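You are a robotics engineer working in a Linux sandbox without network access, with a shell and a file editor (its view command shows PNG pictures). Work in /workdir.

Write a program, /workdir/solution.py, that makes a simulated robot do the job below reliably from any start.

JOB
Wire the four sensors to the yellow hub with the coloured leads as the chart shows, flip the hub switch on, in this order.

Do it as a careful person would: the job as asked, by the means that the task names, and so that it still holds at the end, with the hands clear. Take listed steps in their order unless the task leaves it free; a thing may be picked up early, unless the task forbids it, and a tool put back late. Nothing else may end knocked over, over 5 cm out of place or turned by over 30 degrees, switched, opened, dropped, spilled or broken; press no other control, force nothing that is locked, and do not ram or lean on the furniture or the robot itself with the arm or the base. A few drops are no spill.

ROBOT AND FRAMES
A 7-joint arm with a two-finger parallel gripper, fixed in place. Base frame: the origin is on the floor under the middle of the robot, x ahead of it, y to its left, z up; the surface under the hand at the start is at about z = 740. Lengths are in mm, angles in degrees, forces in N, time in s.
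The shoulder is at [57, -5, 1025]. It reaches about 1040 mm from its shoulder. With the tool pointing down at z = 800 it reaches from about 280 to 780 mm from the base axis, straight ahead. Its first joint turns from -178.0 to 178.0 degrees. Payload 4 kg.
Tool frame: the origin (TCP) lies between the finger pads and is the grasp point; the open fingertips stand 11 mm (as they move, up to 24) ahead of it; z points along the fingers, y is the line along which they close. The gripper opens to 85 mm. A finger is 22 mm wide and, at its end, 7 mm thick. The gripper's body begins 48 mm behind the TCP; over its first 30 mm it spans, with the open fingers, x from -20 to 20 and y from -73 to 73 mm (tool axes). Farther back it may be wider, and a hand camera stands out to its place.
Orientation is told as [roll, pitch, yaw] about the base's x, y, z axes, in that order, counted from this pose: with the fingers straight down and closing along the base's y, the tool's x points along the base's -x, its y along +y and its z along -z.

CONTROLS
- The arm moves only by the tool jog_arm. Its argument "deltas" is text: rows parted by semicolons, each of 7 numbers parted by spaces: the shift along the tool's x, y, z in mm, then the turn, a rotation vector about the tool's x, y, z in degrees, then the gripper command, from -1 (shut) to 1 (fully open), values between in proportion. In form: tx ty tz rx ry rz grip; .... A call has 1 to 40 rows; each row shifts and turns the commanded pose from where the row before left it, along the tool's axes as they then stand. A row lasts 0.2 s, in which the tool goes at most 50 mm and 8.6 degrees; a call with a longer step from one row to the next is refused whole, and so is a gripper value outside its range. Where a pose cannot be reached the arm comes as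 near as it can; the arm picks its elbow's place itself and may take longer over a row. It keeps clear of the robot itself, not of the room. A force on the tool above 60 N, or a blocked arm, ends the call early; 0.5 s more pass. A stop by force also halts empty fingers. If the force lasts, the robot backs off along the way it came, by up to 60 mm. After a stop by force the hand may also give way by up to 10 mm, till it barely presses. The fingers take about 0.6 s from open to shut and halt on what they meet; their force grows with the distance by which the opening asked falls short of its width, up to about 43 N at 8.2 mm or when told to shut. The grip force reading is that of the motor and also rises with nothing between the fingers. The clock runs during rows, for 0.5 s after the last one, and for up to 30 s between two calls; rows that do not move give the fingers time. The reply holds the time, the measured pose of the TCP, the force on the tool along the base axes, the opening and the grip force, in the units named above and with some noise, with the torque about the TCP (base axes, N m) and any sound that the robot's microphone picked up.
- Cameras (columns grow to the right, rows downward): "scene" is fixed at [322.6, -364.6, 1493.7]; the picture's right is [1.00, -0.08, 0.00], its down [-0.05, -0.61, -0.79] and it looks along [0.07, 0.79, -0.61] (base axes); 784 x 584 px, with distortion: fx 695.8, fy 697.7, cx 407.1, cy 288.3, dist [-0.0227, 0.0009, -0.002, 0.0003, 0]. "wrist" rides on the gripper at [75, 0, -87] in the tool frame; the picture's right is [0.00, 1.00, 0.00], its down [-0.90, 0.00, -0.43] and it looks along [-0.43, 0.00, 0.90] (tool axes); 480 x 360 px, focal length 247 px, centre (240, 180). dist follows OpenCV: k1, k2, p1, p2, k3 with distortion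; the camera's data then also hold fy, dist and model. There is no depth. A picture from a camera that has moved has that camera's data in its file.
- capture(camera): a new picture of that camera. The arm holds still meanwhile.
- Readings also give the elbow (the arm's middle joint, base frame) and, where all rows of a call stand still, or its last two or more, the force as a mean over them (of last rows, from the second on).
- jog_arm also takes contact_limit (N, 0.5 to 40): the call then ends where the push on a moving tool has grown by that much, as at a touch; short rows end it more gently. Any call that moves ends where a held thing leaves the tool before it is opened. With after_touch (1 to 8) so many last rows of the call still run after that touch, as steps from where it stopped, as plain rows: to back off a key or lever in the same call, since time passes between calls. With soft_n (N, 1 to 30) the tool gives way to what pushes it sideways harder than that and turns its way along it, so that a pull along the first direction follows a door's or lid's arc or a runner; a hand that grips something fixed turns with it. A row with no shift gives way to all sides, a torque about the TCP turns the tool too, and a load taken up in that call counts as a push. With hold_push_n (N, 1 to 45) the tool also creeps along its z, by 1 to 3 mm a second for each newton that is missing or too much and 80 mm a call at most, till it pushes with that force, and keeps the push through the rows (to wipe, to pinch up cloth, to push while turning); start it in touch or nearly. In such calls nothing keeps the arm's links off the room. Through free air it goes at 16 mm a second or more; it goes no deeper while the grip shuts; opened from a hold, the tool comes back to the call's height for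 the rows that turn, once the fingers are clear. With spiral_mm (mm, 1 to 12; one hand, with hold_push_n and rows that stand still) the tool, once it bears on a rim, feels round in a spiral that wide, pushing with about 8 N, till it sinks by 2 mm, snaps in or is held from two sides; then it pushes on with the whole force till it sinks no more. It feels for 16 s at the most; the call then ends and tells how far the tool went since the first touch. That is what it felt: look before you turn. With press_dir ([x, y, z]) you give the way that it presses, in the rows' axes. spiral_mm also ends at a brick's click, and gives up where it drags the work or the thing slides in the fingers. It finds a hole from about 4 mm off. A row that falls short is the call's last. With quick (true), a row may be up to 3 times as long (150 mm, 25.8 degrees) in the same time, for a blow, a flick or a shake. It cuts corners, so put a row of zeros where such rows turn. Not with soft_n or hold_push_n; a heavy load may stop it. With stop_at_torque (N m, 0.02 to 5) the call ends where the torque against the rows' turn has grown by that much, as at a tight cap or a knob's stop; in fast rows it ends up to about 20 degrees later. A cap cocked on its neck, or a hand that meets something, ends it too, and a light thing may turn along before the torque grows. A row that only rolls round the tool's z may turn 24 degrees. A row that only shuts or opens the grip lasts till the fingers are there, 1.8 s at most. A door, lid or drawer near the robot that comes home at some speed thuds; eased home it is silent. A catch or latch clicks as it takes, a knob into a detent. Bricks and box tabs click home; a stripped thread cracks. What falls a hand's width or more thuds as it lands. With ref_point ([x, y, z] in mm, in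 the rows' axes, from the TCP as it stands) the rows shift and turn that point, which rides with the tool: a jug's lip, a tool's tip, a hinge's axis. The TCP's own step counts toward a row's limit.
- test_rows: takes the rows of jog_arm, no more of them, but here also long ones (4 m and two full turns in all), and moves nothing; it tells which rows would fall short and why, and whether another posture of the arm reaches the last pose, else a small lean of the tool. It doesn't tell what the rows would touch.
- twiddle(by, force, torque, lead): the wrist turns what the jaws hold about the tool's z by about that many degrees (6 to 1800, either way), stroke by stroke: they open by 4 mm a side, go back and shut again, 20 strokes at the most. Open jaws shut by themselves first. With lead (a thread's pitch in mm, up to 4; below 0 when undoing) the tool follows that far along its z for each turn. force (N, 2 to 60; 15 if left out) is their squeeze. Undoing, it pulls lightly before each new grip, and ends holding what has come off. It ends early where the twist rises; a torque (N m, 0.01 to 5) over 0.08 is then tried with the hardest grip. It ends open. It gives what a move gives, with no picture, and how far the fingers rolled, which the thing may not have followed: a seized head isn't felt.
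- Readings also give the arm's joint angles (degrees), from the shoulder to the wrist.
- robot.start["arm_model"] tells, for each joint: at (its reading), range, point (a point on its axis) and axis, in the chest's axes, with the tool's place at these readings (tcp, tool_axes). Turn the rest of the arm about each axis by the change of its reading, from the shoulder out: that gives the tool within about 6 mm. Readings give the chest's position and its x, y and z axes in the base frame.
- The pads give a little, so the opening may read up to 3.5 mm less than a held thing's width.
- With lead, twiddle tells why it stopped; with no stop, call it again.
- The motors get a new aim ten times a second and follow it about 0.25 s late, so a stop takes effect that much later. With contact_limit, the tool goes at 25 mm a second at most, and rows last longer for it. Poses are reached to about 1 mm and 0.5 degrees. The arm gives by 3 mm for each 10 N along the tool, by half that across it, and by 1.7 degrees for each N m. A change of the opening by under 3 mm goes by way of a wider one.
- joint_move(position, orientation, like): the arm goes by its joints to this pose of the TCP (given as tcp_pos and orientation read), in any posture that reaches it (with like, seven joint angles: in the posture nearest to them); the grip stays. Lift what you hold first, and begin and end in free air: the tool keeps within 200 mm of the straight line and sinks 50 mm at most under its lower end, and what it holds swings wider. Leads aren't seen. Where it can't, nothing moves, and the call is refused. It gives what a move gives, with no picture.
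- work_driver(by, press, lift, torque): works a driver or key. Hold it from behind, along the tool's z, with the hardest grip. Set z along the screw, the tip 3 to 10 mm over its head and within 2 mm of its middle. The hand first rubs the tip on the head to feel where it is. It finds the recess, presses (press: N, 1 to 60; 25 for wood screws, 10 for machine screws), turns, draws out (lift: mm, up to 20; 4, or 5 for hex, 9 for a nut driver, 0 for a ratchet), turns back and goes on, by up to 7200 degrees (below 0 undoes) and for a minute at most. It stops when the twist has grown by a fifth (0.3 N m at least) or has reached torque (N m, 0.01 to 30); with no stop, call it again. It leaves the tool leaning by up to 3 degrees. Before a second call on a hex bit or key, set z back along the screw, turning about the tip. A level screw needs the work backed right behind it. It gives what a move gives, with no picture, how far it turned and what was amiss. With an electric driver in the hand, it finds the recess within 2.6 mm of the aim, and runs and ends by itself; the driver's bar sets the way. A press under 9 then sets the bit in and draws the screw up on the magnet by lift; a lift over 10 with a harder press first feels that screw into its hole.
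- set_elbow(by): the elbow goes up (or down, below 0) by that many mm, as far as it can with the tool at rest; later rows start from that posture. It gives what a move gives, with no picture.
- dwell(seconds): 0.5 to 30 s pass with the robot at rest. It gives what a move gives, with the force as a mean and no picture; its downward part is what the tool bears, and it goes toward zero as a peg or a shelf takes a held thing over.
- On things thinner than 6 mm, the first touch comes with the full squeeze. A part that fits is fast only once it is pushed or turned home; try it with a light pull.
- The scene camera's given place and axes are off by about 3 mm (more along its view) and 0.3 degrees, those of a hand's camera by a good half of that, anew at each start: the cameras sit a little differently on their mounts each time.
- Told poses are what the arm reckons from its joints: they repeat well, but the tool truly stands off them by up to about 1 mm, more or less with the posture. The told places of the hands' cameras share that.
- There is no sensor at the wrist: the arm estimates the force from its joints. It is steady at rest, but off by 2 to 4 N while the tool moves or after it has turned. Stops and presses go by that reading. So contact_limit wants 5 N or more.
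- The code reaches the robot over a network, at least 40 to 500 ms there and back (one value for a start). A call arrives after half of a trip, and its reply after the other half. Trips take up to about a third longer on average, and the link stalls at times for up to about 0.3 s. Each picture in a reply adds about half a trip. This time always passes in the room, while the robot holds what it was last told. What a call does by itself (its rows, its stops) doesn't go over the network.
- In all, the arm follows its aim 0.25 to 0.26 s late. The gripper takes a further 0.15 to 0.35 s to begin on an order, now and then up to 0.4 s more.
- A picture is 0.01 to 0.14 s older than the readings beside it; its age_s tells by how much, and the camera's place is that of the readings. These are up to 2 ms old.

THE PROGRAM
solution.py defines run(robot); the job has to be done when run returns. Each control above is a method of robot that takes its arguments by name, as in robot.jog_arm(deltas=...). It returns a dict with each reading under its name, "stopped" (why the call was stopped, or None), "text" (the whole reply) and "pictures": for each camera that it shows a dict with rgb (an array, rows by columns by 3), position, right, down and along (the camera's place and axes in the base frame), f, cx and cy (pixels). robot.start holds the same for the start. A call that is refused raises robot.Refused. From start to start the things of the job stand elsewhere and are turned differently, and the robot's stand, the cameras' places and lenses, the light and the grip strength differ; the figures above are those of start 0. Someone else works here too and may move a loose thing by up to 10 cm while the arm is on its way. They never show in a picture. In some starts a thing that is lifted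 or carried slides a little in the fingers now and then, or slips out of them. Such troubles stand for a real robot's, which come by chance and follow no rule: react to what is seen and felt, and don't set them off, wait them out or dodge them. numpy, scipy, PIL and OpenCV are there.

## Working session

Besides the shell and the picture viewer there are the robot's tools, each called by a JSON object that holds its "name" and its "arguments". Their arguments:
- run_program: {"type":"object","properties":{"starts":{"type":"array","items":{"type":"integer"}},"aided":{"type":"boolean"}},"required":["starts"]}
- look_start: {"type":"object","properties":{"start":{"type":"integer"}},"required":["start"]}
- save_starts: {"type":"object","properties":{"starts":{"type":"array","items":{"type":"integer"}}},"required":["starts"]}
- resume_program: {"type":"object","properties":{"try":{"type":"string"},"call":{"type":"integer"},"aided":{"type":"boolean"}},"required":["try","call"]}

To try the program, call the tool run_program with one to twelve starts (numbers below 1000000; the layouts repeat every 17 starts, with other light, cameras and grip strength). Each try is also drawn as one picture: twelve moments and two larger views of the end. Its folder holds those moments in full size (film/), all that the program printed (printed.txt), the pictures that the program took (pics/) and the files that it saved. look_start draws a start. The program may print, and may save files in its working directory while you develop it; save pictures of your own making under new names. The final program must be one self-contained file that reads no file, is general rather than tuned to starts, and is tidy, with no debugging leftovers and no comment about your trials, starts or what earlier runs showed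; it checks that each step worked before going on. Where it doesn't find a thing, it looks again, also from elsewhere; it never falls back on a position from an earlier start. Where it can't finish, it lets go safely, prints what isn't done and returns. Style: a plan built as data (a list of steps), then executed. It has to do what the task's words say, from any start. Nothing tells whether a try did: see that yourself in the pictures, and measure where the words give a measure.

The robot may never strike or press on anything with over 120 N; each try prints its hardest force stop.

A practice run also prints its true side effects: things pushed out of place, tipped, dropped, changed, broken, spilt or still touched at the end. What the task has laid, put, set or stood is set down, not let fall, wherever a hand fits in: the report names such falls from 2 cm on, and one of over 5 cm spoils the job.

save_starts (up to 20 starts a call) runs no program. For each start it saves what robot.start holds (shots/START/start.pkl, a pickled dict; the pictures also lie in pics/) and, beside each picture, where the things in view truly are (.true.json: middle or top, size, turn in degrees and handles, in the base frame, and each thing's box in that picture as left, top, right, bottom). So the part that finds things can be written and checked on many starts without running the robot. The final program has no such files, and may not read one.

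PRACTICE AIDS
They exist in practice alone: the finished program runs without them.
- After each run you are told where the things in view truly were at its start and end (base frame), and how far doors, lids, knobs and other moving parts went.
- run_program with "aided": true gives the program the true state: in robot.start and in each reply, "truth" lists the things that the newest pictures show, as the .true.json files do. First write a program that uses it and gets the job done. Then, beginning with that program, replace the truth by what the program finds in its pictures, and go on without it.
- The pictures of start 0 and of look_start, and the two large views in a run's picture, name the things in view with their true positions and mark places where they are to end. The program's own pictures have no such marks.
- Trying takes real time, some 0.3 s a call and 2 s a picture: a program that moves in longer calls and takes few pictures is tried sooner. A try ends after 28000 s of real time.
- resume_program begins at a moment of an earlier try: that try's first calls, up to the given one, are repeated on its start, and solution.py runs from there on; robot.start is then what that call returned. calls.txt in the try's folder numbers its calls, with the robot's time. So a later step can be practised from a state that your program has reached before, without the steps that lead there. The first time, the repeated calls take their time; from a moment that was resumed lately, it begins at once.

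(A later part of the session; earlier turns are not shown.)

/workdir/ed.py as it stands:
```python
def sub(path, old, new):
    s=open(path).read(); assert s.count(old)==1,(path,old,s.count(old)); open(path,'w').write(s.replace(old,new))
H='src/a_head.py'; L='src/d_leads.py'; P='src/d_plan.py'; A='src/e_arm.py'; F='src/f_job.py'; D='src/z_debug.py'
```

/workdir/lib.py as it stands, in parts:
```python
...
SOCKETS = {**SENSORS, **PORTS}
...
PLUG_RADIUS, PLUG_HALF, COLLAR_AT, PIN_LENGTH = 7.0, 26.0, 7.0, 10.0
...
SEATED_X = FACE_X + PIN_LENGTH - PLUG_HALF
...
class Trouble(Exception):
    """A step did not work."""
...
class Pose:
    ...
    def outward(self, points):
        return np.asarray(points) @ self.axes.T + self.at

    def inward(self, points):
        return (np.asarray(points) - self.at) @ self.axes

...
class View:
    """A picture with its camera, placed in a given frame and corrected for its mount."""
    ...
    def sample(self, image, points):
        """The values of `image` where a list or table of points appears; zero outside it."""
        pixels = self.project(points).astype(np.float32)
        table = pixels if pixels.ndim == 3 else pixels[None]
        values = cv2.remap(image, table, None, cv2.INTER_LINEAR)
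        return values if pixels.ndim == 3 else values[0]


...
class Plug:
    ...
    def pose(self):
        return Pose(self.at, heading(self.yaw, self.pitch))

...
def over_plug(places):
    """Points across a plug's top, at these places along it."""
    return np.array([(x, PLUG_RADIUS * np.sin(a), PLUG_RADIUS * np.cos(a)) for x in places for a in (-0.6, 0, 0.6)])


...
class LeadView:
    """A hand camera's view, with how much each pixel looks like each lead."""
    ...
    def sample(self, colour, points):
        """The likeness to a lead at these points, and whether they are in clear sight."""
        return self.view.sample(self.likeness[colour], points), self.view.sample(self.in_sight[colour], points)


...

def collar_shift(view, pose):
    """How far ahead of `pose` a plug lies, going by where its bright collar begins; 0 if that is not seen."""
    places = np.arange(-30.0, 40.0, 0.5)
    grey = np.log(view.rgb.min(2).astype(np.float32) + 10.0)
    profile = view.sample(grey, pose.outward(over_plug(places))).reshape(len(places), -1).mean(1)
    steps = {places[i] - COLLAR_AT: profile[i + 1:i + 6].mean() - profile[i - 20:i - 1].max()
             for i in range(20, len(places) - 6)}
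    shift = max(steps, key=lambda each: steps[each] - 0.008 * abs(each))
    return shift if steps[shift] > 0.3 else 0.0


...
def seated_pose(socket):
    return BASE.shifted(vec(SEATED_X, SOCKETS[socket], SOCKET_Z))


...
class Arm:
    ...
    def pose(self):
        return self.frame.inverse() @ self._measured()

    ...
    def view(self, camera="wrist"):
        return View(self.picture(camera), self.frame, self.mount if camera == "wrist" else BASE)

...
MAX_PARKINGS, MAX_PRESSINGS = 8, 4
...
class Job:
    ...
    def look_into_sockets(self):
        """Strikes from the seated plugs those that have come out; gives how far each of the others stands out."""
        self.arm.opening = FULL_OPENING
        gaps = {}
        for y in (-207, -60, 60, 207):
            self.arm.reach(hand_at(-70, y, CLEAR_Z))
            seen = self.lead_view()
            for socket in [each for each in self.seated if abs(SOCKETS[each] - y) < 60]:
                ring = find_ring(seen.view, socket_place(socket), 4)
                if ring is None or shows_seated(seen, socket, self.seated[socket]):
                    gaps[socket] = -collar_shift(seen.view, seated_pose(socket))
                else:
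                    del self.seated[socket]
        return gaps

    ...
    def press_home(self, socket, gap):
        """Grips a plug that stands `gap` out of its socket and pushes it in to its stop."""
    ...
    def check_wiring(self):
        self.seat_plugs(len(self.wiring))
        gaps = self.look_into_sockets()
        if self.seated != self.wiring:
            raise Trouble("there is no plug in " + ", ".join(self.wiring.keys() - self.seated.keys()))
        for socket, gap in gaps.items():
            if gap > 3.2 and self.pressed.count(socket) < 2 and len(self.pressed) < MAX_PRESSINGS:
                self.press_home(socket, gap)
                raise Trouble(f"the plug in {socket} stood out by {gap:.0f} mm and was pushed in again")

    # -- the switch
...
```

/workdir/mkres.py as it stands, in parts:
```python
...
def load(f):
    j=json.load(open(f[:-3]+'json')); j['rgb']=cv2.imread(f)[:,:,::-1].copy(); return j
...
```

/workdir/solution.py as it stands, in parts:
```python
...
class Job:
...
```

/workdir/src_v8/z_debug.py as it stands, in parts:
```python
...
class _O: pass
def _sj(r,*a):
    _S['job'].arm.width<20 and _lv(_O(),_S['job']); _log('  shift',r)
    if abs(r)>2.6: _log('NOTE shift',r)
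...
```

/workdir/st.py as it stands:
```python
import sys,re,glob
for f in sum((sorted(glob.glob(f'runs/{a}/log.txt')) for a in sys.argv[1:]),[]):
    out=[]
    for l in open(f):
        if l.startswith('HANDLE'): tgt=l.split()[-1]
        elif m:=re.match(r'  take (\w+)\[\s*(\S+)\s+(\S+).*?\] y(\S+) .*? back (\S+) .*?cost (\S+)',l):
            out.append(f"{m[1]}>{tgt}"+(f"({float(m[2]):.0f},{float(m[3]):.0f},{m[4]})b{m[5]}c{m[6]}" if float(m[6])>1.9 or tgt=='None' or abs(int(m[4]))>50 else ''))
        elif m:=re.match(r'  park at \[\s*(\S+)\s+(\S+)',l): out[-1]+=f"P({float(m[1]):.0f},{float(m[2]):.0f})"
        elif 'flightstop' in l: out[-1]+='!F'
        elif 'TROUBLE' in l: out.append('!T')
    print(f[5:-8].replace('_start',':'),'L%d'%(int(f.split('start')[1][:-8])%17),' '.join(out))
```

```bash
cd /workdir; cat rec.py | head -30; cat > t27.py <<'E'
import glob,pickle,sys
from lib import *
from multiprocessing import Pool
def mk(r):
    pic=dict(r['pic']); pic['rgb']=cv2.imdecode(pic['rgb'],1)
    return LeadView(View(pic,Pose(*r['frame']),Pose(*r['mount'])),Pose(*r['hand']),r['width'])
W={'LOW':'yellow','3':'yellow','MID':'blue','5':'blue','HIGH':'black','2':'black','TOP':'orange','6':'orange'}
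def collar(view,pose,ahead):
    places = np.arange(-30.0, COLLAR_AT+ahead+3, 0.5)
    grey = np.log(view.rgb.min(2).astype(np.float32) + 10.0)
    profile = view.sample(grey, pose.outward(over_plug(places))).reshape(len(places), -1).mean(1)
    steps = {places[i] - COLLAR_AT: profile[i + 1:i + 6].mean() - profile[i - 20:i - 1].max()
             for i in range(20, len(places) - 6)}
    shift = max(steps, key=lambda each: steps[each] - 0.008 * abs(each))
    return shift,steps[shift]
def one(d):
    R=[r for r in pickle.load(open(d+'/rec.pkl','rb')) if r['kind']=='view']
    out=[]
    for r in R[-8:]:
        h=r['hand'][0]
        if abs(h[0]+70)>2 or r['width']<80 or min(abs(h[1]-y) for y in (-207,-60,60,207))>2: continue
        lv=mk(r); fr=Pose(*r['frame'])
        for s,c in W.items():
            if abs(SOCKETS[s]-h[1])<58:
                T=[fr.inward(t['centre']) for t in r['truth'] or [] if t['name']==c+' plug']
                T=[t for t in T if abs(t[1]-SOCKETS[s])<10]
                if not T: continue
                out.append((d[5:],s,T[0][0]-SEATED_X,collar_shift(lv.view,seated_pose(s)),*collar(lv.view,seated_pose(s),3)))
    return out
if __name__=='__main__':
    ds=[d for p in ('03[0-9]','04*') for d in glob.glob(f'runs/{p}*') if glob.glob(d+'/rec.pkl')]
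    O=sum(Pool(8).map(one,ds),[]); pickle.dump(O,open('gaps.pkl','wb'))
    for s in W:
        a=np.array([o[2:] for o in O if o[1]==s]); print(s,len(a),'truth %.2f %.2f'%(a[:,0].mean(),a[:,0].std()),'meas %.2f %.2f'%(a[:,2].mean(),a[:,2].std()),'minstep %.2f'%a[:,3].min())
    for o in O:
        if o[2]<-1.3 or o[4]<-2.2 or o[3]>1: print(o[0],o[1],*np.round(o[2:],2))
E
python3 t27.py
```

```text
import pickle,cv2,numpy as np
from lib import *
np.set_printoptions(suppress=True,linewidth=200,precision=1)
COL={'yellow':(0,220,255),'blue':(255,80,0),'black':(0,0,0),'orange':(0,110,255)}
class Rec:
    def __init__(s,run):
        s.R=pickle.load(open(run+'/rec.pkl','rb')); s.V={r['n']:r for r in s.R if r['kind']=='view'}
        s.S={r['ns'][0]:r for r in s.R if r['kind']=='scan'}
    def lv(s,n):
        r=s.V[n]; pic={**r['pic'],'rgb':cv2.imdecode(r['pic']['rgb'],1)}
        return LeadView(View(pic,Pose(*r['frame']),Pose(*r['mount'])),Pose(*r['hand']),r['width'])
    def bench(s,n): return Bench([s.lv(k) for k in s.S[n]['ns']],s.S[n]['seated'])
    def truth(s,n):
        r=s.V[n]; f=Pose(*r['frame']); h=np.degrees(np.arctan2(f.axes[1,0],f.axes[0,0]))
        return [(t['name'].split()[0],f.inward(t['centre']),wrap(t['yaw']+90-h),t.get('tilt')) for t in r['truth'] or [] if t['name'].endswith(' plug')]
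def paint(lv):
    im=sum(lv.likeness[c][...,None]*(COL[c] if c!='black' else (255,255,255)) for c in COL)
    return np.clip(im*lv.clear[...,None]+(1-lv.clear[...,None])*(lv.view.rgb[:,:,::-1]*.7+(0,50,0)),0,255).astype(np.uint8)
LOW 41 truth -0.22 0.80 meas -1.67 0.28 minstep 0.53
3 41 truth -0.21 0.92 meas -1.68 0.29 minstep 0.28
MID 41 truth -0.30 0.74 meas -0.99 0.51 minstep 0.32
5 41 truth -0.19 0.83 meas -1.20 0.40 minstep 0.45
HIGH 41 truth -0.14 0.98 meas -1.00 0.57 minstep 0.70
2 41 truth -0.45 1.04 meas -1.18 0.81 minstep 0.68
TOP 41 truth -0.11 0.97 meas -1.46 0.50 minstep 0.54
6 41 truth -0.37 0.88 meas -1.37 0.46 minstep 0.35
036_start2062 MID 1.12 16.5 0.0 0.32
036_start2072 TOP -1.81 -1.5 -1.5 0.77
036_start2072 6 -1.43 0.0 0.0 0.35
036_start2000 3 -0.79 -2.5 -2.5 0.41
036_start2000 2 -1.5 -0.5 -0.5 0.79
036_start2000 MID -0.8 16.5 -1.0 0.36
042_start4012 LOW -1.32 -1.5 -1.5 0.9
041_start3006 HIGH -4.28 -2.0 -2.0 0.81
041_start3006 TOP -3.72 -3.0 -3.0 0.8
041_start3006 5 -3.95 -1.5 -1.5 0.81
041_start3006 6 -4.06 -2.0 -2.0 0.75
041_start3006 3 -3.73 -2.0 -2.0 0.7
041_start3006 2 -3.62 -1.5 -1.5 1.04
041_start3006 LOW -2.43 -1.5 -1.5 0.81
041_start3006 MID -2.58 -1.0 -1.0 0.88
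040_start700037 LOW -1.4 -1.5 -1.5 0.87
040_start700037 MID -1.31 -0.5 -0.5 0.83
041_start2992 HIGH -2.08 -2.0 -2.0 0.9
041_start2992 TOP -2.2 -2.5 -2.5 0.71
041_start2992 5 -1.8 -2.0 -2.0 0.87
041_start2992 6 -1.89 -2.5 -2.5 0.79
041_start2992 3 -2.33 -2.0 -2.0 0.78
041_start2992 2 -1.53 -2.0 -2.0 1.1
041_start2992 LOW -1.85 -2.0 -2.0 0.76
041_start2992 MID -1.97 -1.5 -1.5 0.82
041_start2999 2 -1.44 -1.5 -1.5 1.0
041_start3010 LOW -1.55 -2.0 -2.0 0.83
042_start4023 6 -0.96 -2.5 -2.5 0.79
041_start3020 2 -4.33 -5.5 -5.5 1.1
041_start3020 MID -0.68 17.0 -0.5 0.51
041_start3020 2 -1.5 -1.5 -1.5 0.95
041_start3020 MID -0.68 17.0 -0.5 0.41
```

```bash
cd /workdir; cat > t28.py <<'E'
import glob,pickle,sys
from lib import *
np.set_printoptions(suppress=True,precision=1)
W={'LOW':'yellow','3':'yellow','MID':'blue','5':'blue','HIGH':'black','2':'black','TOP':'orange','6':'orange'}
for d in sorted(d for p in ('03[0-9]','04*') for d in glob.glob(f'runs/{p}*') if glob.glob(d+'/rec.pkl')):
    r=[r for r in pickle.load(open(d+'/rec.pkl','rb')) if r['kind']=='view'][-2]
    fr=Pose(*r['frame']);E=[]
    for s,c in W.items():
        E+=[e for e in (fr.inward(t['centre'])-seated_pose(s).at for t in r['truth'] or [] if t['name']==c+' plug') if abs(e[1])<10]
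    if E and np.abs(np.mean(E,0)+(0,0,1)).max()>0.9: print(d[5:],np.mean(E,0),r['mount'][0],Rotation.from_matrix(r['mount'][1]).as_rotvec(degrees=True).round(2),r['pic']['f'],r['pic'].get('dist'))
E
python3 t28.py; grep -E "calib|table|inserted|NOTE|TROU" runs/041_start3006/log.txt
```

```text
036_start2020 [ 0.6  1.5 -0.9] [-2.  -2.2 -0.7] [-0.2  0.1  0. ] 246.7 None
036_start2062 [ 1.3  0.4 -0.6] [-1.8  2.3 -1.7] [-0.2 -0.1 -0.1] 246.7 None
036_start2072 [-1.  -1.4 -1.9] [ 0.5 -0.4 -1.5] [ 0.2 -0.1 -0.1] 246.7 None
036_start2090 [-1.  -0.1 -1. ] [-1.  -0.3 -4.4] [-0.1  0.1  0.1] 246.7 None
040_start2023 [ 0.2 -1.2 -0.9] [-0.4  0.5 -1.5] [-0.1  0.1 -0.1] 246.7 None
040_start700037 [-1.   0.9 -1.1] [-1.2  0.1 -2.7] [ 0.1  0.1 -0.1] 246.7 None
041_start2992 [-2.  -0.3 -1.4] [ 1.2 -0.6  1.8] [ 0.1  0.1 -0.4] 246.7 None
041_start2999 [-0.7  1.8 -1. ] [-0.4  0.   1.2] [-0.1  0.   0.1] 246.7 None
041_start3006 [-3.5 -1.2 -0.8] [0.  1.6 1.6] [ 0.6 -0.3 -0.3] 246.7 None
041_start3008 [ 0.8  1.1 -1. ] [ 0.4  0.9 -1.2] [-0.2 -0.   0.1] 246.7 None
041_start3010 [-0.4  1.8 -1.1] [ 0.6  0.5 -2.3] [-0.1 -0.1  0.2] 246.7 None
041_start3020 [-1.  -1.2 -1. ] [-0.9  0.3  0.9] [ 0.1 -0.2  0.1] 246.7 None
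042_start4011 [ 0.6 -1.  -0.2] [ 2.5 -0.4 -3.8] [ 0.  -0.1 -0.2] 246.7 None
042_start4012 [ 0.1  1.6 -0.7] [-0.   1.4 -0.3] [-0.2  0.   0.1] 246.7 None
042_start4030 [-0.2  0.9 -1.3] [-0.3  0.4 -2.9] [-0.3 -0.  -0.1] 246.7 None
calib [490.6 492.5 739.6] 45.17 [0.  1.5 1.7]
table 0.1
table 0.3
calib [490.6 492.5 739.8] 45.16 [0.  1.6 1.6]
  inserted True [-1.3 -2.2 -1.1]
  inserted True [-0.7 -0.3 -0.5]
  inserted True [ 0.4 -0.7 -0.9]
  inserted True [ 0.  -0.9 -0.7]
  inserted True [ 0.3 -0.4 -0.6]
  inserted True [ 0.3 -0.5 -1. ]
  inserted True [ 0.2 -1.5 -0.6]
  inserted True [-0.9 -1.8 -1. ]
NOTE shift -3.0
```

```bash
cd /workdir; python3 - <<'E'
from ed import *
sub(L,'''def collar_shift(view, pose):
''','''def collar_shift(view, pose, at_most=30.0):
''')
sub(L,'''    places = np.arange(-30.0, 40.0, 0.5)
''','''    places = np.arange(-30.0, COLLAR_AT + at_most + 3.0, 0.5)
''')
sub(F,'''-collar_shift(seen.view, seated_pose(socket))''','''-collar_shift(seen.view, seated_pose(socket), at_most=3.0)''')
sub(F,'''        for socket, gap in gaps.items():
            if gap > 3.2 and self.pressed.count(socket) < 2 and len(self.pressed) < MAX_PRESSINGS:
                self.press_home(socket, gap)
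                raise Trouble(f"the plug in {socket} stood out by {gap:.0f} mm and was pushed in again")
''','''        for socket in sorted(gaps, key=gaps.get, reverse=True):
            times = self.pressed.count(socket)
            if gaps[socket] > 2.2 + times and times < 2 and len(self.pressed) < MAX_PRESSINGS:
                self.press_home(socket, gaps[socket])
                raise Trouble(f"the plug in {socket} seemed to stand out and was pushed in again")
''')
E
./build.sh; cat src/zz_faults.py
```

```text
# fault injection for testing recovery
_rng=np.random.default_rng()
_push=Arm.push
def _faulty(arm,*poses,speed=200.0,**o):
    if o.get('contact_limit')==7 and len(poses)==5 and _rng.random()<0.3:
        k=int(_rng.integers(1,5)); f=_rng.random() if _rng.random()<.7 else 1.0
        a,b=poses[k-1],poses[k]
        R=Rotation.from_rotvec(f*Rotation.from_matrix(a.axes.T@b.axes).as_rotvec()).as_matrix()
        _push(arm,*poses[:k],Pose(a.at+f*(b.at-a.at),a.axes@R),speed=speed)
        arm.opening=24; arm.jog([np.zeros(6)]*2); arm.opening=0; arm.jog([np.zeros(6)]*2)
        _log(f'NOTE DROP{arm.pose.at[:2].round()}')
        arm.aim=arm._measured(); return False
    return _push(arm,*poses,speed=speed,**o)
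Arm.push=_faulty
_ins=Job.insert
def _fi(job,held,socket):
    if _rng.random()<0.3:
        d=_rng.normal(0,3,2); a=_rng.normal(0,3)
        held=held@Pose(vec(d[0],0,d[1]),heading(0,a)); _log(f'NOTE SLIDE{d}{a:.0f}')
    return _ins(job,held,socket)
Job.insert=_fi
```

```bash
cd /workdir; cat >> solution.py <<'E'
_lis=Job.look_into_sockets
_rg=np.random.default_rng()
Job.look_into_sockets=lambda j:{s:(g if s in j.pressed else max(g,2.3+0.1*_rg.random())) for s,g in _lis(j).items()}
E
```

```text
(no output)
```

{"name": "run_program", "arguments": {"starts": [191434,127141,961946,427452,606537,317845,206568,4039], "aided": true}}

```text
start 191434: the program crashed; ended at 533 s after 311 calls; force stops 0; side effects: orange patch is still touched; picture: runs/045_start191434/film.png
truly, at the start (base frame, mm): yellow lead middle [158.0, 466.0, 743.0]; yellow plug middle [261.0, 546.0, 747.0], turned -64.0 degrees; yellow plug middle [285.0, 497.0, 747.0], turned -64.0 degrees; black lead middle [313.0, 282.0, 743.0]; black plug middle [408.0, 372.0, 747.0], turned -58.0 degrees; black plug middle [436.0, 326.0, 747.0], turned -58.0 degrees; orange lead middle [397.0, 151.0, 743.0]; orange plug middle [450.0, 271.0, 747.0], turned -36.0 degrees; orange plug middle [494.0, 239.0, 747.0], turned -36.0 degrees; blue lead middle [356.0, 344.0, 748.0]; blue plug middle [371.0, 473.0, 747.0], turned -17.0 degrees; blue plug middle [422.0, 457.0, 747.0], turned -17.0 degrees; hub switch middle [489.0, 489.0, 831.0], turned to 0.0 degrees (shut 0.0, open 90.0)
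truly, at the end (base frame, mm): yellow lead middle [284.0, 465.0, 762.0]; yellow plug middle [293.0, 625.0, 785.0], turned -45.0 degrees; yellow plug middle [445.0, 473.0, 785.0], turned -45.0 degrees; black lead middle [420.0, 334.0, 761.0]; black plug middle [416.0, 501.0, 785.0], turned -45.0 degrees; black plug middle [586.0, 331.0, 785.0], turned -45.0 degrees; orange lead middle [574.0, 290.0, 838.0]; orange plug middle [529.0, 388.0, 785.0], turned -45.0 degrees; orange plug middle [625.0, 292.0, 785.0], turned -45.0 degrees; blue lead middle [336.0, 418.0, 763.0]; blue plug middle [332.0, 586.0, 785.0], turned -45.0 degrees; blue plug middle [501.0, 416.0, 785.0], turned -45.0 degrees; hub switch middle [489.0, 489.0, 831.0], turned to 0.0 degrees (shut 0.0, open 90.0); wiring chart middle [656.0, 618.0, 873.0], turned -48.0 degrees
truly, parts that move: hub switch turns from 0 (shut) to 90 (open) degrees: 0 at the start, 0 to 0 on the way, 0 at the end
The chart shows yellow: LOW to 3, blue: MID to 5, black: HIGH to 2, orange: TOP to 6
seat plug 7 of 8: the fingers met something beside the black plug
Traceback (most recent call last):
  File "solution.py", line 1387, in run
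    try: _run(_Robot(robot))
         ~~~~^^^^^^^^^^^^^^^
  File "solution.py", line 1298, in run
    if not carry_out(job, step):
           ~~~~~~~~~^^^^^^^^^^^
  File "solution.py", line 1287, in carry_out
    step.action(job, *step.arguments)
    ~~~~~~~~~~~^^^^^^^^^^^^^^^^^^^^^^
  File "solution.py", line 1229, in check_wiring
    gaps = self.look_into_sockets()
  File "solution.py", line 1392, in <lambda>
    Job.look_into_sockets=lambda j:{s:(g if s in j.pressed else max(g,2.3+0.1*_rg.random())) for s,g in _lis(j).items()}
                                                                                                        ~~~~^^^
  File "solution.py", line 1338, in g
    try: return f(*a,**k)
                ~^^^^^^^^
  File "solution.py", line 1045, in look_into_sockets
    gaps[socket] = -collar_shift(seen.view, seated_pose(socket), at_most=3.0)
                    ~~~~~~~~~~~~^^^^^^^^^^^^^^^^^^^^^^^^^^^^^^^^^^^^^^^^^^^^^
  File "solution.py", line 1330, in g
    r=f(*a,**k); after(r,*a,**k); return r
                 ~~~~~^^^^^^^^^^
TypeError: _sj() got an unexpected keyword argument 'at_most'

start 127141: the program crashed; ended at 543 s after 272 calls; force stops 0; side effects: none; picture: runs/045_start127141/film.png
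truly, at the start (base frame, mm): yellow lead middle [215.0, 366.0, 744.0]; yellow plug middle [304.0, 464.0, 747.0], turned -54.0 degrees; yellow plug middle [331.0, 422.0, 747.0], turned -49.0 degrees; black lead middle [381.0, 247.0, 743.0]; black plug middle [490.0, 318.0, 747.0], turned -69.0 degrees; black plug middle [510.0, 267.0, 747.0], turned -69.0 degrees; orange lead middle [549.0, 162.0, 743.0]; orange plug middle [649.0, 247.0, 747.0], turned -62.0 degrees; orange plug middle [674.0, 199.0, 747.0], turned -62.0 degrees; blue lead middle [274.0, 410.0, 743.0]; blue plug middle [397.0, 452.0, 747.0], turned -82.0 degrees; blue plug middle [405.0, 398.0, 747.0], turned -82.0 degrees; hub switch middle [560.0, 419.0, 831.0], turned to 0.0 degrees (shut 0.0, open 90.0)
truly, at the end (base frame, mm): yellow lead middle [358.0, 392.0, 762.0]; yellow plug middle [363.0, 554.0, 785.0], turned -45.0 degrees; yellow plug middle [515.0, 402.0, 785.0], turned -45.0 degrees; black lead middle [490.0, 264.0, 763.0]; black plug middle [487.0, 430.0, 785.0], turned -45.0 degrees; black plug middle [656.0, 261.0, 786.0], turned -45.0 degrees; orange lead middle [554.0, 188.0, 761.0]; orange plug middle [600.0, 317.0, 785.0], turned -45.0 degrees; orange plug middle [695.0, 222.0, 785.0], turned -45.0 degrees; blue lead middle [404.0, 349.0, 763.0]; blue plug middle [402.0, 515.0, 785.0], turned -45.0 degrees; blue plug middle [572.0, 346.0, 785.0], turned -45.0 degrees; hub switch middle [560.0, 419.0, 831.0], turned to 0.0 degrees (shut 0.0, open 90.0); wiring chart middle [744.0, 528.0, 873.0], turned -50.0 degrees
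truly, parts that move: hub switch turns from 0 (shut) to 90 (open) degrees: 0 at the start, 0 to 0 on the way, 0 at the end
The chart shows yellow: LOW to 3, blue: MID to 5, black: HIGH to 2, orange: TOP to 6
Traceback (most recent call last):
  File "solution.py", line 1387, in run
    try: _run(_Robot(robot))
         ~~~~^^^^^^^^^^^^^^^
  File "solution.py", line 1298, in run
    if not carry_out(job, step):
           ~~~~~~~~~^^^^^^^^^^^
  File "solution.py", line 1287, in carry_out
    step.action(job, *step.arguments)
    ~~~~~~~~~~~^^^^^^^^^^^^^^^^^^^^^^
  File "solution.py", line 1229, in check_wiring
    gaps = self.look_into_sockets()
  File "solution.py", line 1392, in <lambda>
    Job.look_into_sockets=lambda j:{s:(g if s in j.pressed else max(g,2.3+0.1*_rg.random())) for s,g in _lis(j).items()}
                                                                                                        ~~~~^^^
  File "solution.py", line 1338, in g
    try: return f(*a,**k)
                ~^^^^^^^^
  File "solution.py", line 1045, in look_into_sockets
    gaps[socket] = -collar_shift(seen.view, seated_pose(socket), at_most=3.0)
                    ~~~~~~~~~~~~^^^^^^^^^^^^^^^^^^^^^^^^^^^^^^^^^^^^^^^^^^^^^
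  File "solution.py", line 1330, in g
    r=f(*a,**k); after(r,*a,**k); return r
                 ~~~~~^^^^^^^^^^
TypeError: _sj() got an unexpected keyword argument 'at_most'

start 961946: the program crashed; ended at 549 s after 339 calls; force stops 0; side effects: none; picture: runs/045_start961946/film.png
truly, at the start (base frame, mm): yellow lead middle [131.0, 556.0, 743.0]; yellow plug middle [238.0, 632.0, 747.0], turned -66.0 degrees; yellow plug middle [260.0, 582.0, 747.0], turned -66.0 degrees; black lead middle [302.0, 220.0, 743.0]; black plug middle [353.0, 324.0, 747.0], turned -45.0 degrees; black plug middle [424.0, 302.0, 747.0], turned -50.0 degrees; orange lead middle [493.0, 93.0, 743.0]; orange plug middle [510.0, 222.0, 747.0], turned -19.0 degrees; orange plug middle [561.0, 205.0, 747.0], turned -19.0 degrees; blue lead middle [266.0, 351.0, 743.0]; blue plug middle [328.0, 460.0, 747.0], turned -38.0 degrees; blue plug middle [372.0, 434.0, 747.0], turned -44.0 degrees; hub switch middle [454.0, 454.0, 831.0], turned to 0.0 degrees (shut 0.0, open 90.0); valve middle [-49.0, 686.0, 752.0], turned 135.0 degrees
truly, at the end (base frame, mm): yellow lead middle [250.0, 429.0, 762.0]; yellow plug middle [257.0, 590.0, 785.0], turned -45.0 degrees; yellow plug middle [409.0, 437.0, 785.0], turned -45.0 degrees; black lead middle [384.0, 301.0, 761.0]; black plug middle [381.0, 466.0, 785.0], turned -45.0 degrees; black plug middle [551.0, 296.0, 785.0], turned -45.0 degrees; orange lead middle [451.0, 219.0, 761.0]; orange plug middle [494.0, 353.0, 785.0], turned -45.0 degrees; orange plug middle [589.0, 257.0, 785.0], turned -45.0 degrees; blue lead middle [300.0, 383.0, 761.0]; blue plug middle [466.0, 381.0, 785.0], turned -45.0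 degrees; hub switch middle [454.0, 454.0, 831.0], turned to 0.0 degrees (shut 0.0, open 90.0); wiring chart middle [578.0, 622.0, 873.0], turned -48.0 degrees
truly, parts that move: hub switch turns from 0 (shut) to 90 (open) degrees: 0 at the start, 0 to 0 on the way, 0 at the end
The chart shows yellow: LOW to 3, blue: MID to 5, black: HIGH to 2, orange: TOP to 6
Traceback (most recent call last):
  File "solution.py", line 1387, in run
    try: _run(_Robot(robot))
         ~~~~^^^^^^^^^^^^^^^
  File "solution.py", line 1298, in run
    if not carry_out(job, step):
           ~~~~~~~~~^^^^^^^^^^^
  File "solution.py", line 1287, in carry_out
    step.action(job, *step.arguments)
    ~~~~~~~~~~~^^^^^^^^^^^^^^^^^^^^^^
  File "solution.py", line 1229, in check_wiring
    gaps = self.look_into_sockets()
  File "solution.py", line 1392, in <lambda>
    Job.look_into_sockets=lambda j:{s:(g if s in j.pressed else max(g,2.3+0.1*_rg.random())) for s,g in _lis(j).items()}
                                                                                                        ~~~~^^^
  File "solution.py", line 1338, in g
    try: return f(*a,**k)
                ~^^^^^^^^
  File "solution.py", line 1045, in look_into_sockets
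    gaps[socket] = -collar_shift(seen.view, seated_pose(socket), at_most=3.0)
                    ~~~~~~~~~~~~^^^^^^^^^^^^^^^^^^^^^^^^^^^^^^^^^^^^^^^^^^^^^
  File "solution.py", line 1330, in g
    r=f(*a,**k); after(r,*a,**k); return r
                 ~~~~~^^^^^^^^^^
TypeError: _sj() got an unexpected keyword argument 'at_most'

start 427452: the program crashed; ended at 506 s after 273 calls; force stops 0; side effects: none; picture: runs/045_start427452/film.png
truly, at the start (base frame, mm): yellow lead middle [192.0, 512.0, 743.0]; yellow plug middle [234.0, 629.0, 747.0], turned -40.0 degrees; yellow plug middle [295.0, 605.0, 747.0], turned -35.0 degrees; black lead middle [365.0, 224.0, 743.0]; black plug middle [393.0, 352.0, 747.0], turned -24.0 degrees; black plug middle [441.0, 329.0, 747.0], turned -30.0 degrees; orange lead middle [394.0, 253.0, 745.0]; orange plug middle [513.0, 307.0, 747.0], turned -79.0 degrees; orange plug middle [525.0, 254.0, 747.0], turned -76.0 degrees; blue lead middle [206.0, 483.0, 745.0]; blue plug middle [329.0, 530.0, 747.0], turned -79.0 degrees; blue plug middle [336.0, 477.0, 747.0], turned -78.0 degrees; hub switch middle [489.0, 489.0, 831.0], turned to 0.0 degrees (shut 0.0, open 90.0)
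truly, at the end (base frame, mm): yellow lead middle [287.0, 463.0, 761.0]; yellow plug middle [445.0, 473.0, 785.0], turned -45.0 degrees; black lead middle [425.0, 331.0, 762.0]; black plug middle [416.0, 501.0, 785.0], turned -44.0 degrees; black plug middle [586.0, 331.0, 785.0], turned -45.0 degrees; orange lead middle [471.0, 290.0, 759.0]; orange plug middle [529.0, 388.0, 785.0], turned -45.0 degrees; orange plug middle [625.0, 293.0, 785.0], turned -45.0 degrees; blue lead middle [353.0, 442.0, 775.0]; blue plug middle [332.0, 586.0, 785.0], turned 135.0 degrees; blue plug middle [501.0, 416.0, 786.0], turned 136.0 degrees; hub switch middle [489.0, 489.0, 831.0], turned to 0.0 degrees (shut 0.0, open 90.0); wiring chart middle [638.0, 625.0, 873.0], turned -48.0 degrees
truly, parts that move: hub switch turns from 0 (shut) to 90 (open) degrees: 0 at the start, 0 to 0 on the way, 0 at the end
The chart shows yellow: LOW to 3, blue: MID to 5, black: HIGH to 2, orange: TOP to 6
Traceback (most recent call last):
  File "solution.py", line 1387, in run
    try: _run(_Robot(robot))
         ~~~~^^^^^^^^^^^^^^^
  File "solution.py", line 1298, in run
    if not carry_out(job, step):
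           ~~~~~~~~~^^^^^^^^^^^
  File "solution.py", line 1287, in carry_out
    step.action(job, *step.arguments)
    ~~~~~~~~~~~^^^^^^^^^^^^^^^^^^^^^^
  File "solution.py", line 1229, in check_wiring
    gaps = self.look_into_sockets()
  File "solution.py", line 1392, in <lambda>
    Job.look_into_sockets=lambda j:{s:(g if s in j.pressed else max(g,2.3+0.1*_rg.random())) for s,g in _lis(j).items()}
                                                                                                        ~~~~^^^
  File "solution.py", line 1338, in g
    try: return f(*a,**k)
                ~^^^^^^^^
  File "solution.py", line 1045, in look_into_sockets
    gaps[socket] = -collar_shift(seen.view, seated_pose(socket), at_most=3.0)
                    ~~~~~~~~~~~~^^^^^^^^^^^^^^^^^^^^^^^^^^^^^^^^^^^^^^^^^^^^^
  File "solution.py", line 1330, in g
    r=f(*a,**k); after(r,*a,**k); return r
                 ~~~~~^^^^^^^^^^
TypeError: _sj() got an unexpected keyword argument 'at_most'

start 606537: the program crashed; ended at 487 s after 289 calls; force stops 0; side effects: none; picture: runs/045_start606537/film.png
truly, at the start (base frame, mm): yellow lead middle [243.0, 539.0, 743.0]; yellow plug middle [332.0, 636.0, 747.0], turned -54.0 degrees; yellow plug middle [363.0, 592.0, 747.0], turned -54.0 degrees; black lead middle [432.0, 269.0, 743.0]; black plug middle [491.0, 386.0, 747.0], turned -39.0 degrees; black plug middle [533.0, 352.0, 747.0], turned -39.0 degrees; orange lead middle [622.0, 207.0, 743.0]; orange plug middle [643.0, 336.0, 747.0], turned -21.0 degrees; orange plug middle [694.0, 317.0, 747.0], turned -21.0 degrees; blue lead middle [350.0, 374.0, 743.0]; blue plug middle [409.0, 491.0, 747.0], turned -39.0 degrees; blue plug middle [451.0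, 457.0, 747.0], turned -39.0 degrees; hub switch middle [525.0, 525.0, 831.0], turned to 0.0 degrees (shut 0.0, open 90.0)
truly, at the end (base frame, mm): yellow lead middle [319.0, 501.0, 762.0]; yellow plug middle [328.0, 660.0, 785.0], turned -45.0 degrees; yellow plug middle [480.0, 508.0, 785.0], turned -45.0 degrees; black lead middle [460.0, 366.0, 761.0]; black plug middle [452.0, 536.0, 785.0], turned -43.0 degrees; black plug middle [621.0, 367.0, 785.0], turned -45.0 degrees; orange lead middle [522.0, 290.0, 761.0]; orange plug middle [565.0, 423.0, 785.0], turned -45.0 degrees; orange plug middle [660.0, 328.0, 785.0], turned -45.0 degrees; blue lead middle [371.0, 454.0, 760.0]; blue plug middle [367.0, 621.0, 785.0], turned -45.0 degrees; blue plug middle [536.0, 452.0, 785.0], turned -46.0 degrees; hub switch middle [525.0, 525.0, 831.0], turned to 0.0 degrees (shut 0.0, open 90.0); wiring chart middle [673.0, 656.0, 873.0], turned -45.0 degrees
truly, parts that move: hub switch turns from 0 (shut) to 90 (open) degrees: 0 at the start, 0 to 0 on the way, 0 at the end
The chart shows yellow: LOW to 3, blue: MID to 5, black: HIGH to 2, orange: TOP to 6
Traceback (most recent call last):
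  File "solution.py", line 1387, in run
    try: _run(_Robot(robot))
         ~~~~^^^^^^^^^^^^^^^
  File "solution.py", line 1298, in run
    if not carry_out(job, step):
           ~~~~~~~~~^^^^^^^^^^^
  File "solution.py", line 1287, in carry_out
    step.action(job, *step.arguments)
    ~~~~~~~~~~~^^^^^^^^^^^^^^^^^^^^^^
  File "solution.py", line 1229, in check_wiring
    gaps = self.look_into_sockets()
  File "solution.py", line 1392, in <lambda>
    Job.look_into_sockets=lambda j:{s:(g if s in j.pressed else max(g,2.3+0.1*_rg.random())) for s,g in _lis(j).items()}
                                                                                                        ~~~~^^^
  File "solution.py", line 1338, in g
    try: return f(*a,**k)
                ~^^^^^^^^
  File "solution.py", line 1045, in look_into_sockets
    gaps[socket] = -collar_shift(seen.view, seated_pose(socket), at_most=3.0)
                    ~~~~~~~~~~~~^^^^^^^^^^^^^^^^^^^^^^^^^^^^^^^^^^^^^^^^^^^^^
  File "solution.py", line 1330, in g
    r=f(*a,**k); after(r,*a,**k); return r
                 ~~~~~^^^^^^^^^^
TypeError: _sj() got an unexpected keyword argument 'at_most'

start 317845: the program crashed; ended at 469 s after 294 calls; force stops 0; side effects: none; picture: runs/045_start317845/film.png
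truly, at the start (base frame, mm): yellow lead middle [209.0, 326.0, 743.0]; yellow plug middle [239.0, 454.0, 747.0], turned -25.0 degrees; yellow plug middle [288.0, 431.0, 747.0], turned -25.0 degrees; black lead middle [415.0, 126.0, 744.0]; black plug middle [422.0, 257.0, 747.0], turned -15.0 degrees; black plug middle [474.0, 243.0, 747.0], turned -15.0 degrees; orange lead middle [516.0, 25.0, 743.0]; orange plug middle [551.0, 151.0, 747.0], turned -27.0 degrees; orange plug middle [599.0, 127.0, 747.0], turned -27.0 degrees; blue lead middle [386.0, 218.0, 743.0]; blue plug middle [419.0, 345.0, 747.0], turned -26.0 degrees; blue plug middle [467.0, 321.0, 747.0], turned -26.0 degrees; hub switch middle [525.0, 383.0, 831.0], turned to 0.0 degrees (shut 0.0, open 90.0)
truly, at the end (base frame, mm): yellow lead middle [322.0, 357.0, 761.0]; yellow plug middle [328.0, 519.0, 785.0], turned -45.0 degrees; yellow plug middle [480.0, 367.0, 785.0], turned -45.0 degrees; black lead middle [455.0, 228.0, 764.0]; black plug middle [452.0, 395.0, 785.0], turned -44.0 degrees; black plug middle [621.0, 225.0, 785.0], turned -45.0 degrees; orange lead middle [526.0, 145.0, 761.0]; orange plug middle [565.0, 282.0, 785.0], turned -45.0 degrees; orange plug middle [660.0, 186.0, 785.0], turned -45.0 degrees; blue lead middle [368.0, 316.0, 761.0]; blue plug middle [367.0, 480.0, 785.0], turned -45.0 degrees; blue plug middle [536.0, 310.0, 785.0], turned -45.0 degrees; hub switch middle [525.0, 383.0, 831.0], turned to 0.0 degrees (shut 0.0, open 90.0); wiring chart middle [706.0, 491.0, 873.0], turned -47.0 degrees
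truly, parts that move: hub switch turns from 0 (shut) to 90 (open) degrees: 0 at the start, 0 to 0 on the way, 0 at the end
The chart shows yellow: LOW to 3, blue: MID to 5, black: HIGH to 2, orange: TOP to 6
Traceback (most recent call last):
  File "solution.py", line 1387, in run
    try: _run(_Robot(robot))
         ~~~~^^^^^^^^^^^^^^^
  File "solution.py", line 1298, in run
    if not carry_out(job, step):
           ~~~~~~~~~^^^^^^^^^^^
  File "solution.py", line 1287, in carry_out
    step.action(job, *step.arguments)
    ~~~~~~~~~~~^^^^^^^^^^^^^^^^^^^^^^
  File "solution.py", line 1229, in check_wiring
    gaps = self.look_into_sockets()
  File "solution.py", line 1392, in <lambda>
    Job.look_into_sockets=lambda j:{s:(g if s in j.pressed else max(g,2.3+0.1*_rg.random())) for s,g in _lis(j).items()}
                                                                                                        ~~~~^^^
  File "solution.py", line 1338, in g
    try: return f(*a,**k)
                ~^^^^^^^^
  File "solution.py", line 1045, in look_into_sockets
    gaps[socket] = -collar_shift(seen.view, seated_pose(socket), at_most=3.0)
                    ~~~~~~~~~~~~^^^^^^^^^^^^^^^^^^^^^^^^^^^^^^^^^^^^^^^^^^^^^
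  File "solution.py", line 1330, in g
    r=f(*a,**k); after(r,*a,**k); return r
                 ~~~~~^^^^^^^^^^
TypeError: _sj() got an unexpected keyword argument 'at_most'

start 206568: the program crashed; ended at 578 s after 340 calls; force stops 0; side effects: none; picture: runs/045_start206568/film.png
truly, at the start (base frame, mm): yellow lead middle [131.0, 556.0, 743.0]; yellow plug middle [238.0, 632.0, 747.0], turned -66.0 degrees; yellow plug middle [260.0, 582.0, 747.0], turned -66.0 degrees; black lead middle [302.0, 220.0, 743.0]; black plug middle [353.0, 324.0, 747.0], turned -45.0 degrees; black plug middle [424.0, 302.0, 747.0], turned -50.0 degrees; orange lead middle [493.0, 93.0, 743.0]; orange plug middle [510.0, 222.0, 747.0], turned -19.0 degrees; orange plug middle [561.0, 205.0, 747.0], turned -19.0 degrees; blue lead middle [266.0, 351.0, 743.0]; blue plug middle [328.0, 460.0, 747.0], turned -38.0 degrees; blue plug middle [372.0, 434.0, 747.0], turned -44.0 degrees; hub switch middle [454.0, 454.0, 831.0], turned to 0.0 degrees (shut 0.0, open 90.0)
truly, at the end (base frame, mm): yellow lead middle [251.0, 428.0, 762.0]; yellow plug middle [257.0, 589.0, 785.0], turned -45.0 degrees; yellow plug middle [409.0, 437.0, 785.0], turned -45.0 degrees; black lead middle [383.0, 301.0, 760.0]; black plug middle [381.0, 466.0, 785.0], turned -45.0 degrees; black plug middle [551.0, 296.0, 785.0], turned -45.0 degrees; orange lead middle [452.0, 219.0, 762.0]; orange plug middle [494.0, 353.0, 785.0], turned -45.0 degrees; orange plug middle [589.0, 257.0, 785.0], turned -45.0 degrees; blue lead middle [304.0, 380.0, 762.0]; blue plug middle [296.0, 550.0, 786.0], turned -43.0 degrees; blue plug middle [466.0, 381.0, 785.0], turned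 -45.0 degrees; hub switch middle [454.0, 454.0, 831.0], turned to 0.0 degrees (shut 0.0, open 90.0); wiring chart middle [578.0, 622.0, 873.0], turned -48.0 degrees
truly, parts that move: hub switch turns from 0 (shut) to 90 (open) degrees: 0 at the start, 0 to 0 on the way, 0 at the end
The chart shows yellow: LOW to 3, blue: MID to 5, black: HIGH to 2, orange: TOP to 6
Traceback (most recent call last):
  File "solution.py", line 1387, in run
    try: _run(_Robot(robot))
         ~~~~^^^^^^^^^^^^^^^
  File "solution.py", line 1298, in run
    if not carry_out(job, step):
           ~~~~~~~~~^^^^^^^^^^^
  File "solution.py", line 1287, in carry_out
    step.action(job, *step.arguments)
    ~~~~~~~~~~~^^^^^^^^^^^^^^^^^^^^^^
  File "solution.py", line 1229, in check_wiring
    gaps = self.look_into_sockets()
  File "solution.py", line 1392, in <lambda>
    Job.look_into_sockets=lambda j:{s:(g if s in j.pressed else max(g,2.3+0.1*_rg.random())) for s,g in _lis(j).items()}
                                                                                                        ~~~~^^^
  File "solution.py", line 1338, in g
    try: return f(*a,**k)
                ~^^^^^^^^
  File "solution.py", line 1045, in look_into_sockets
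    gaps[socket] = -collar_shift(seen.view, seated_pose(socket), at_most=3.0)
                    ~~~~~~~~~~~~^^^^^^^^^^^^^^^^^^^^^^^^^^^^^^^^^^^^^^^^^^^^^
  File "solution.py", line 1330, in g
    r=f(*a,**k); after(r,*a,**k); return r
                 ~~~~~^^^^^^^^^^
TypeError: _sj() got an unexpected keyword argument 'at_most'

start 4039: the program crashed; ended at 473 s after 267 calls; force stops 0; side effects: none; picture: runs/045_start4039/film.png
truly, at the start (base frame, mm): yellow lead middle [350.0, 170.0, 744.0]; yellow plug middle [481.0, 208.0, 747.0], turned -82.0 degrees; yellow plug middle [472.0, 161.0, 747.0], turned -85.0 degrees; black lead middle [363.0, -109.0, 743.0]; black plug middle [482.0, -55.0, 747.0], turned -77.0 degrees; black plug middle [494.0, -107.0, 747.0], turned -77.0 degrees; orange lead middle [371.0, -224.0, 743.0]; orange plug middle [498.0, -193.0, 747.0], turned -88.0 degrees; orange plug middle [500.0, -247.0, 747.0], turned -88.0 degrees; blue lead middle [391.0, 79.0, 743.0]; blue plug middle [517.0, 42.0, 747.0], turned -117.0 degrees; blue plug middle [491.0, -6.0, 747.0], turned -119.0 degrees; hub switch middle [592.0, 0.0, 831.0], turned to 0.0 degrees (shut 0.0, open 90.0)
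truly, at the end (base frame, mm): yellow lead middle [430.0, 121.0, 762.0]; black lead middle [434.0, -56.0, 760.0]; black plug middle [549.0, -180.0, 785.0], turned -91.0 degrees; orange lead middle [424.0, -171.0, 761.0]; orange plug middle [549.0, -100.0, 785.0], turned -90.0 degrees; orange plug middle [549.0, -235.0, 785.0], turned -90.0 degrees; blue lead middle [433.0, 63.0, 763.0]; blue plug middle [549.0, -60.0, 785.0], turned -90.0 degrees; hub switch middle [592.0, 0.0, 831.0], turned to 0.0 degrees (shut 0.0, open 90.0); wiring chart middle [792.0, 16.0, 873.0], turned -87.0 degrees
truly, parts that move: hub switch turns from 0 (shut) to 90 (open) degrees: 0 at the start, 0 to 0 on the way, 0 at the end
The chart shows yellow: LOW to 3, blue: MID to 5, black: HIGH to 2, orange: TOP to 6
Traceback (most recent call last):
  File "solution.py", line 1387, in run
    try: _run(_Robot(robot))
         ~~~~^^^^^^^^^^^^^^^
  File "solution.py", line 1298, in run
    if not carry_out(job, step):
           ~~~~~~~~~^^^^^^^^^^^
  File "solution.py", line 1287, in carry_out
    step.action(job, *step.arguments)
    ~~~~~~~~~~~^^^^^^^^^^^^^^^^^^^^^^
  File "solution.py", line 1229, in check_wiring
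    gaps = self.look_into_sockets()
  File "solution.py", line 1392, in <lambda>
    Job.look_into_sockets=lambda j:{s:(g if s in j.pressed else max(g,2.3+0.1*_rg.random())) for s,g in _lis(j).items()}
                                                                                                        ~~~~^^^
  File "solution.py", line 1338, in g
    try: return f(*a,**k)
                ~^^^^^^^^
  File "solution.py", line 1045, in look_into_sockets
    gaps[socket] = -collar_shift(seen.view, seated_pose(socket), at_most=3.0)
                    ~~~~~~~~~~~~^^^^^^^^^^^^^^^^^^^^^^^^^^^^^^^^^^^^^^^^^^^^^
  File "solution.py", line 1330, in g
    r=f(*a,**k); after(r,*a,**k); return r
                 ~~~~~^^^^^^^^^^
TypeError: _sj() got an unexpected keyword argument 'at_most'
```

```bash
cd /workdir; cp solution_v8_clean.py solution.py; sed -i 's/^def _sj(r,\*a):/def _sj(r,*a,**k):/' src/z_debug.py; python3 st.py '045*'; grep -n HANDLE runs/045_start191434/log.txt | tail -n 4; tail -n 22 runs/045_start191434/log.txt | cut -c1-170; d=runs/045_start191434/pics; f=$(ls $d/*.png | tail -n 10); set -- $f; python3 - <<'E'
from PIL import Image
im=Image.open('runs/045_start191434/film.png'); im.crop((50,600,590,1000)).resize((480,360)).save('v/end.png')
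E
python3 vw.py v/a.png 1 3 $2 $5 $7 $8 $9 ${10}
```

```text
045:127141 L15 bla>2 ora>6 bla>HIGH yel>3 blu>MID blu>5 ora>TOP yel>LOW(-131,210,52)b-4c0.2
045:191434 L14 ora>TOP blu>5 bla>2 blu>None(-59,86,14)b-44c4.6P(-100,90) ora>6 yel>3 yel>LOW bla>HIGH !T blu>MID bla>HIGH
045:206568 L1 blu>5 bla>2 blu>None(-78,94,20)b-27c3.7P(-100,120) bla>HIGH ora>6 ora>TOP yel>None(-46,228,-22)b-9c1.0P(-100,220) blu>MID(-118,107,56)b-4c0.2 yel>3 yel>LOW(-28,269,39)b-44c6.1P(-100,240) yel>LOW
045:317845 L13 yel>LOW blu>MID ora>TOP ora>6 bla>HIGH yel>3 blu>None(-73,-13,-13)b-27c3.6P(-100,-30) bla>2(-188,28,65)b-4c0.3 blu>5
045:4039 L10 ora>TOP blu>MID bla>HIGH bla>2 blu>5 yel>3 ora>6 yel>LOW
045:427452 L4 bla>2 yel>3 blu>MID ora>TOP(-151,-177,-64)b-4c0.2 bla>HIGH blu>5 yel>LOW ora>6(-98,-161,-97)b-9c1.1
045:606537 L11 blu>5 bla>2 yel>3 yel>LOW blu>MID(-89,66,23)b-4c3.2 ora>6 ora>None(-27,-264,-9)b-29c3.3P(-100,-240) bla>HIGH ora>TOP
045:961946 L1 blu>5 bla>2 blu>None(-76,95,20)b-27c3.7P(-100,120) bla>HIGH ora>6 ora>TOP yel>None(-46,228,-22)b-9c1.0P(-100,220) blu>MID yel>3 yel>LOW(-28,269,39)b-44c6.0P(-100,240) yel>LOW
145:HANDLE#214 yel[-111.5  200.1    7. ] y35 p0 q0.80 -> LOW
167:HANDLE#244 bla[-146.9  -85.     7. ] y-35 p0 q0.82 -> HIGH
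174:HANDLE#262 blu[-103.9   98.3    8.7] y26 p-6 q0.77 -> MID
195:HANDLE#288 bla[-144.  -100.7    7. ] y-43 p0 q0.84 -> HIGH
    jog#280 t474.0 [-46.3 180.3  64.1] r[-0.2  1.3  0.4] F[ 1.3 -0.  -2.1] Mz0.04 w24.8 q[  50   66  -44   53 -139  -74  -40] []  
scan#284 bla[-144.  -100.7    7. ] y-43 p0 q0.84
HANDLE#288 bla[-144.  -100.7    7. ] y-43 p0 q0.84 -> HIGH
scan#291 bla[-143.6 -100.6    7. ] y-42 p0 q0.82
  take bla[-143.6 -100.6    7. ] y-42 p0 q0.82 open 21 back -4 side 24 cost 0.9 [-146.6  -97.9   25.5] lean -0 T[-43.6  60.3  44.9] y-0 t91 T[-144.9 -100.1    6.9] y-43 t
    jog#296 t494.1 [-130.5  -79.4   81.1] r[  0.    0.  -41.7] F[ 1.9  2.3 -1.7] Mz0.05 w20.8 q[  20   48  -37   88 -147  -55  -64] []  
    jog#298 t498.3 [-146.7  -98.    26.1] r[  0.    0.  -41.7] F[ 2.2 -1.1  1.1] Mz0.01 w20.8 q[  18   52  -34   93 -143  -47  -65] ['contact_limit']  
    jog#299 t499.8 [-146.7  -98.    26.2] r[  0.    0.  -41.7] F[ 2.1 -1.3  0.3] Mz0.0 w14.0 q[  18   52  -34   93 -143  -47  -65] []  
  view#300 in hand T[-43.6  60.3  44.9] y-0 t91 T[-144.2 -100.8    6.9] y-42 t90
  shift 0.5
    jog#301 t501.3 [-146.5  -98.    30.6] r[  0.    0.  -41.7] F[-1.5  1.2 -2. ] Mz-0.08 w14.0 q[  18   52  -34   93 -143  -48  -65] ['contact_limit']  
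  fly120 lean 14
    jog#302 t514.3 [ -72.2 -179.8   65.7] r[-0.2 -0.2  0.2] F[-0.6 -1.3  2.5] Mz0.08 w14.0 q[  11   60  -46   70 -137  -66  -13] ['contact_limit']  
  insert HIGH held [-4.6  0.  19.2]
  view#303 in hand T[-43.6  60.3  44.9] y-0 t91 T[ -68.6 -180.8   46.9] y-0 t91
  shift 0.0
    jog#304 t515.9 [ -61.5 -179.6   65.6] r[-0.2 -0.2  0.2] F[-0.2 -1.1 -0.9] Mz-0.1 w14.0 q[  12   61  -46   68 -137  -67  -13] ['contact_limit']  
    jog#305 t521.3 [ -46.7 -179.4   64.9] r[0.1 0.6 0.3] F[-1.3  1.6 -0.8] Mz0.03 w14.0 q[  14   63  -46   62 -138  -70  -11] ['contact_limit'] snap stopped in row 24: th
    jog#306 t522.4 [ -46.9 -179.5   64.7] r[0.2 0.  0.3] F[-1.1  1.5 -1.7] Mz0.03 w14.0 q[  13   63  -46   63 -137  -69  -11] []  
  inserted True [ 0.6  0.6 -0.5]
    jog#307 t528.2 [ -46.9 -179.6   65.7] r[0.2 0.  0.3] F[-0.4  0.2  1.6] Mz0.05 w24.4 q[  13   63  -46   63 -138  -70  -11] []  
LOOK
```

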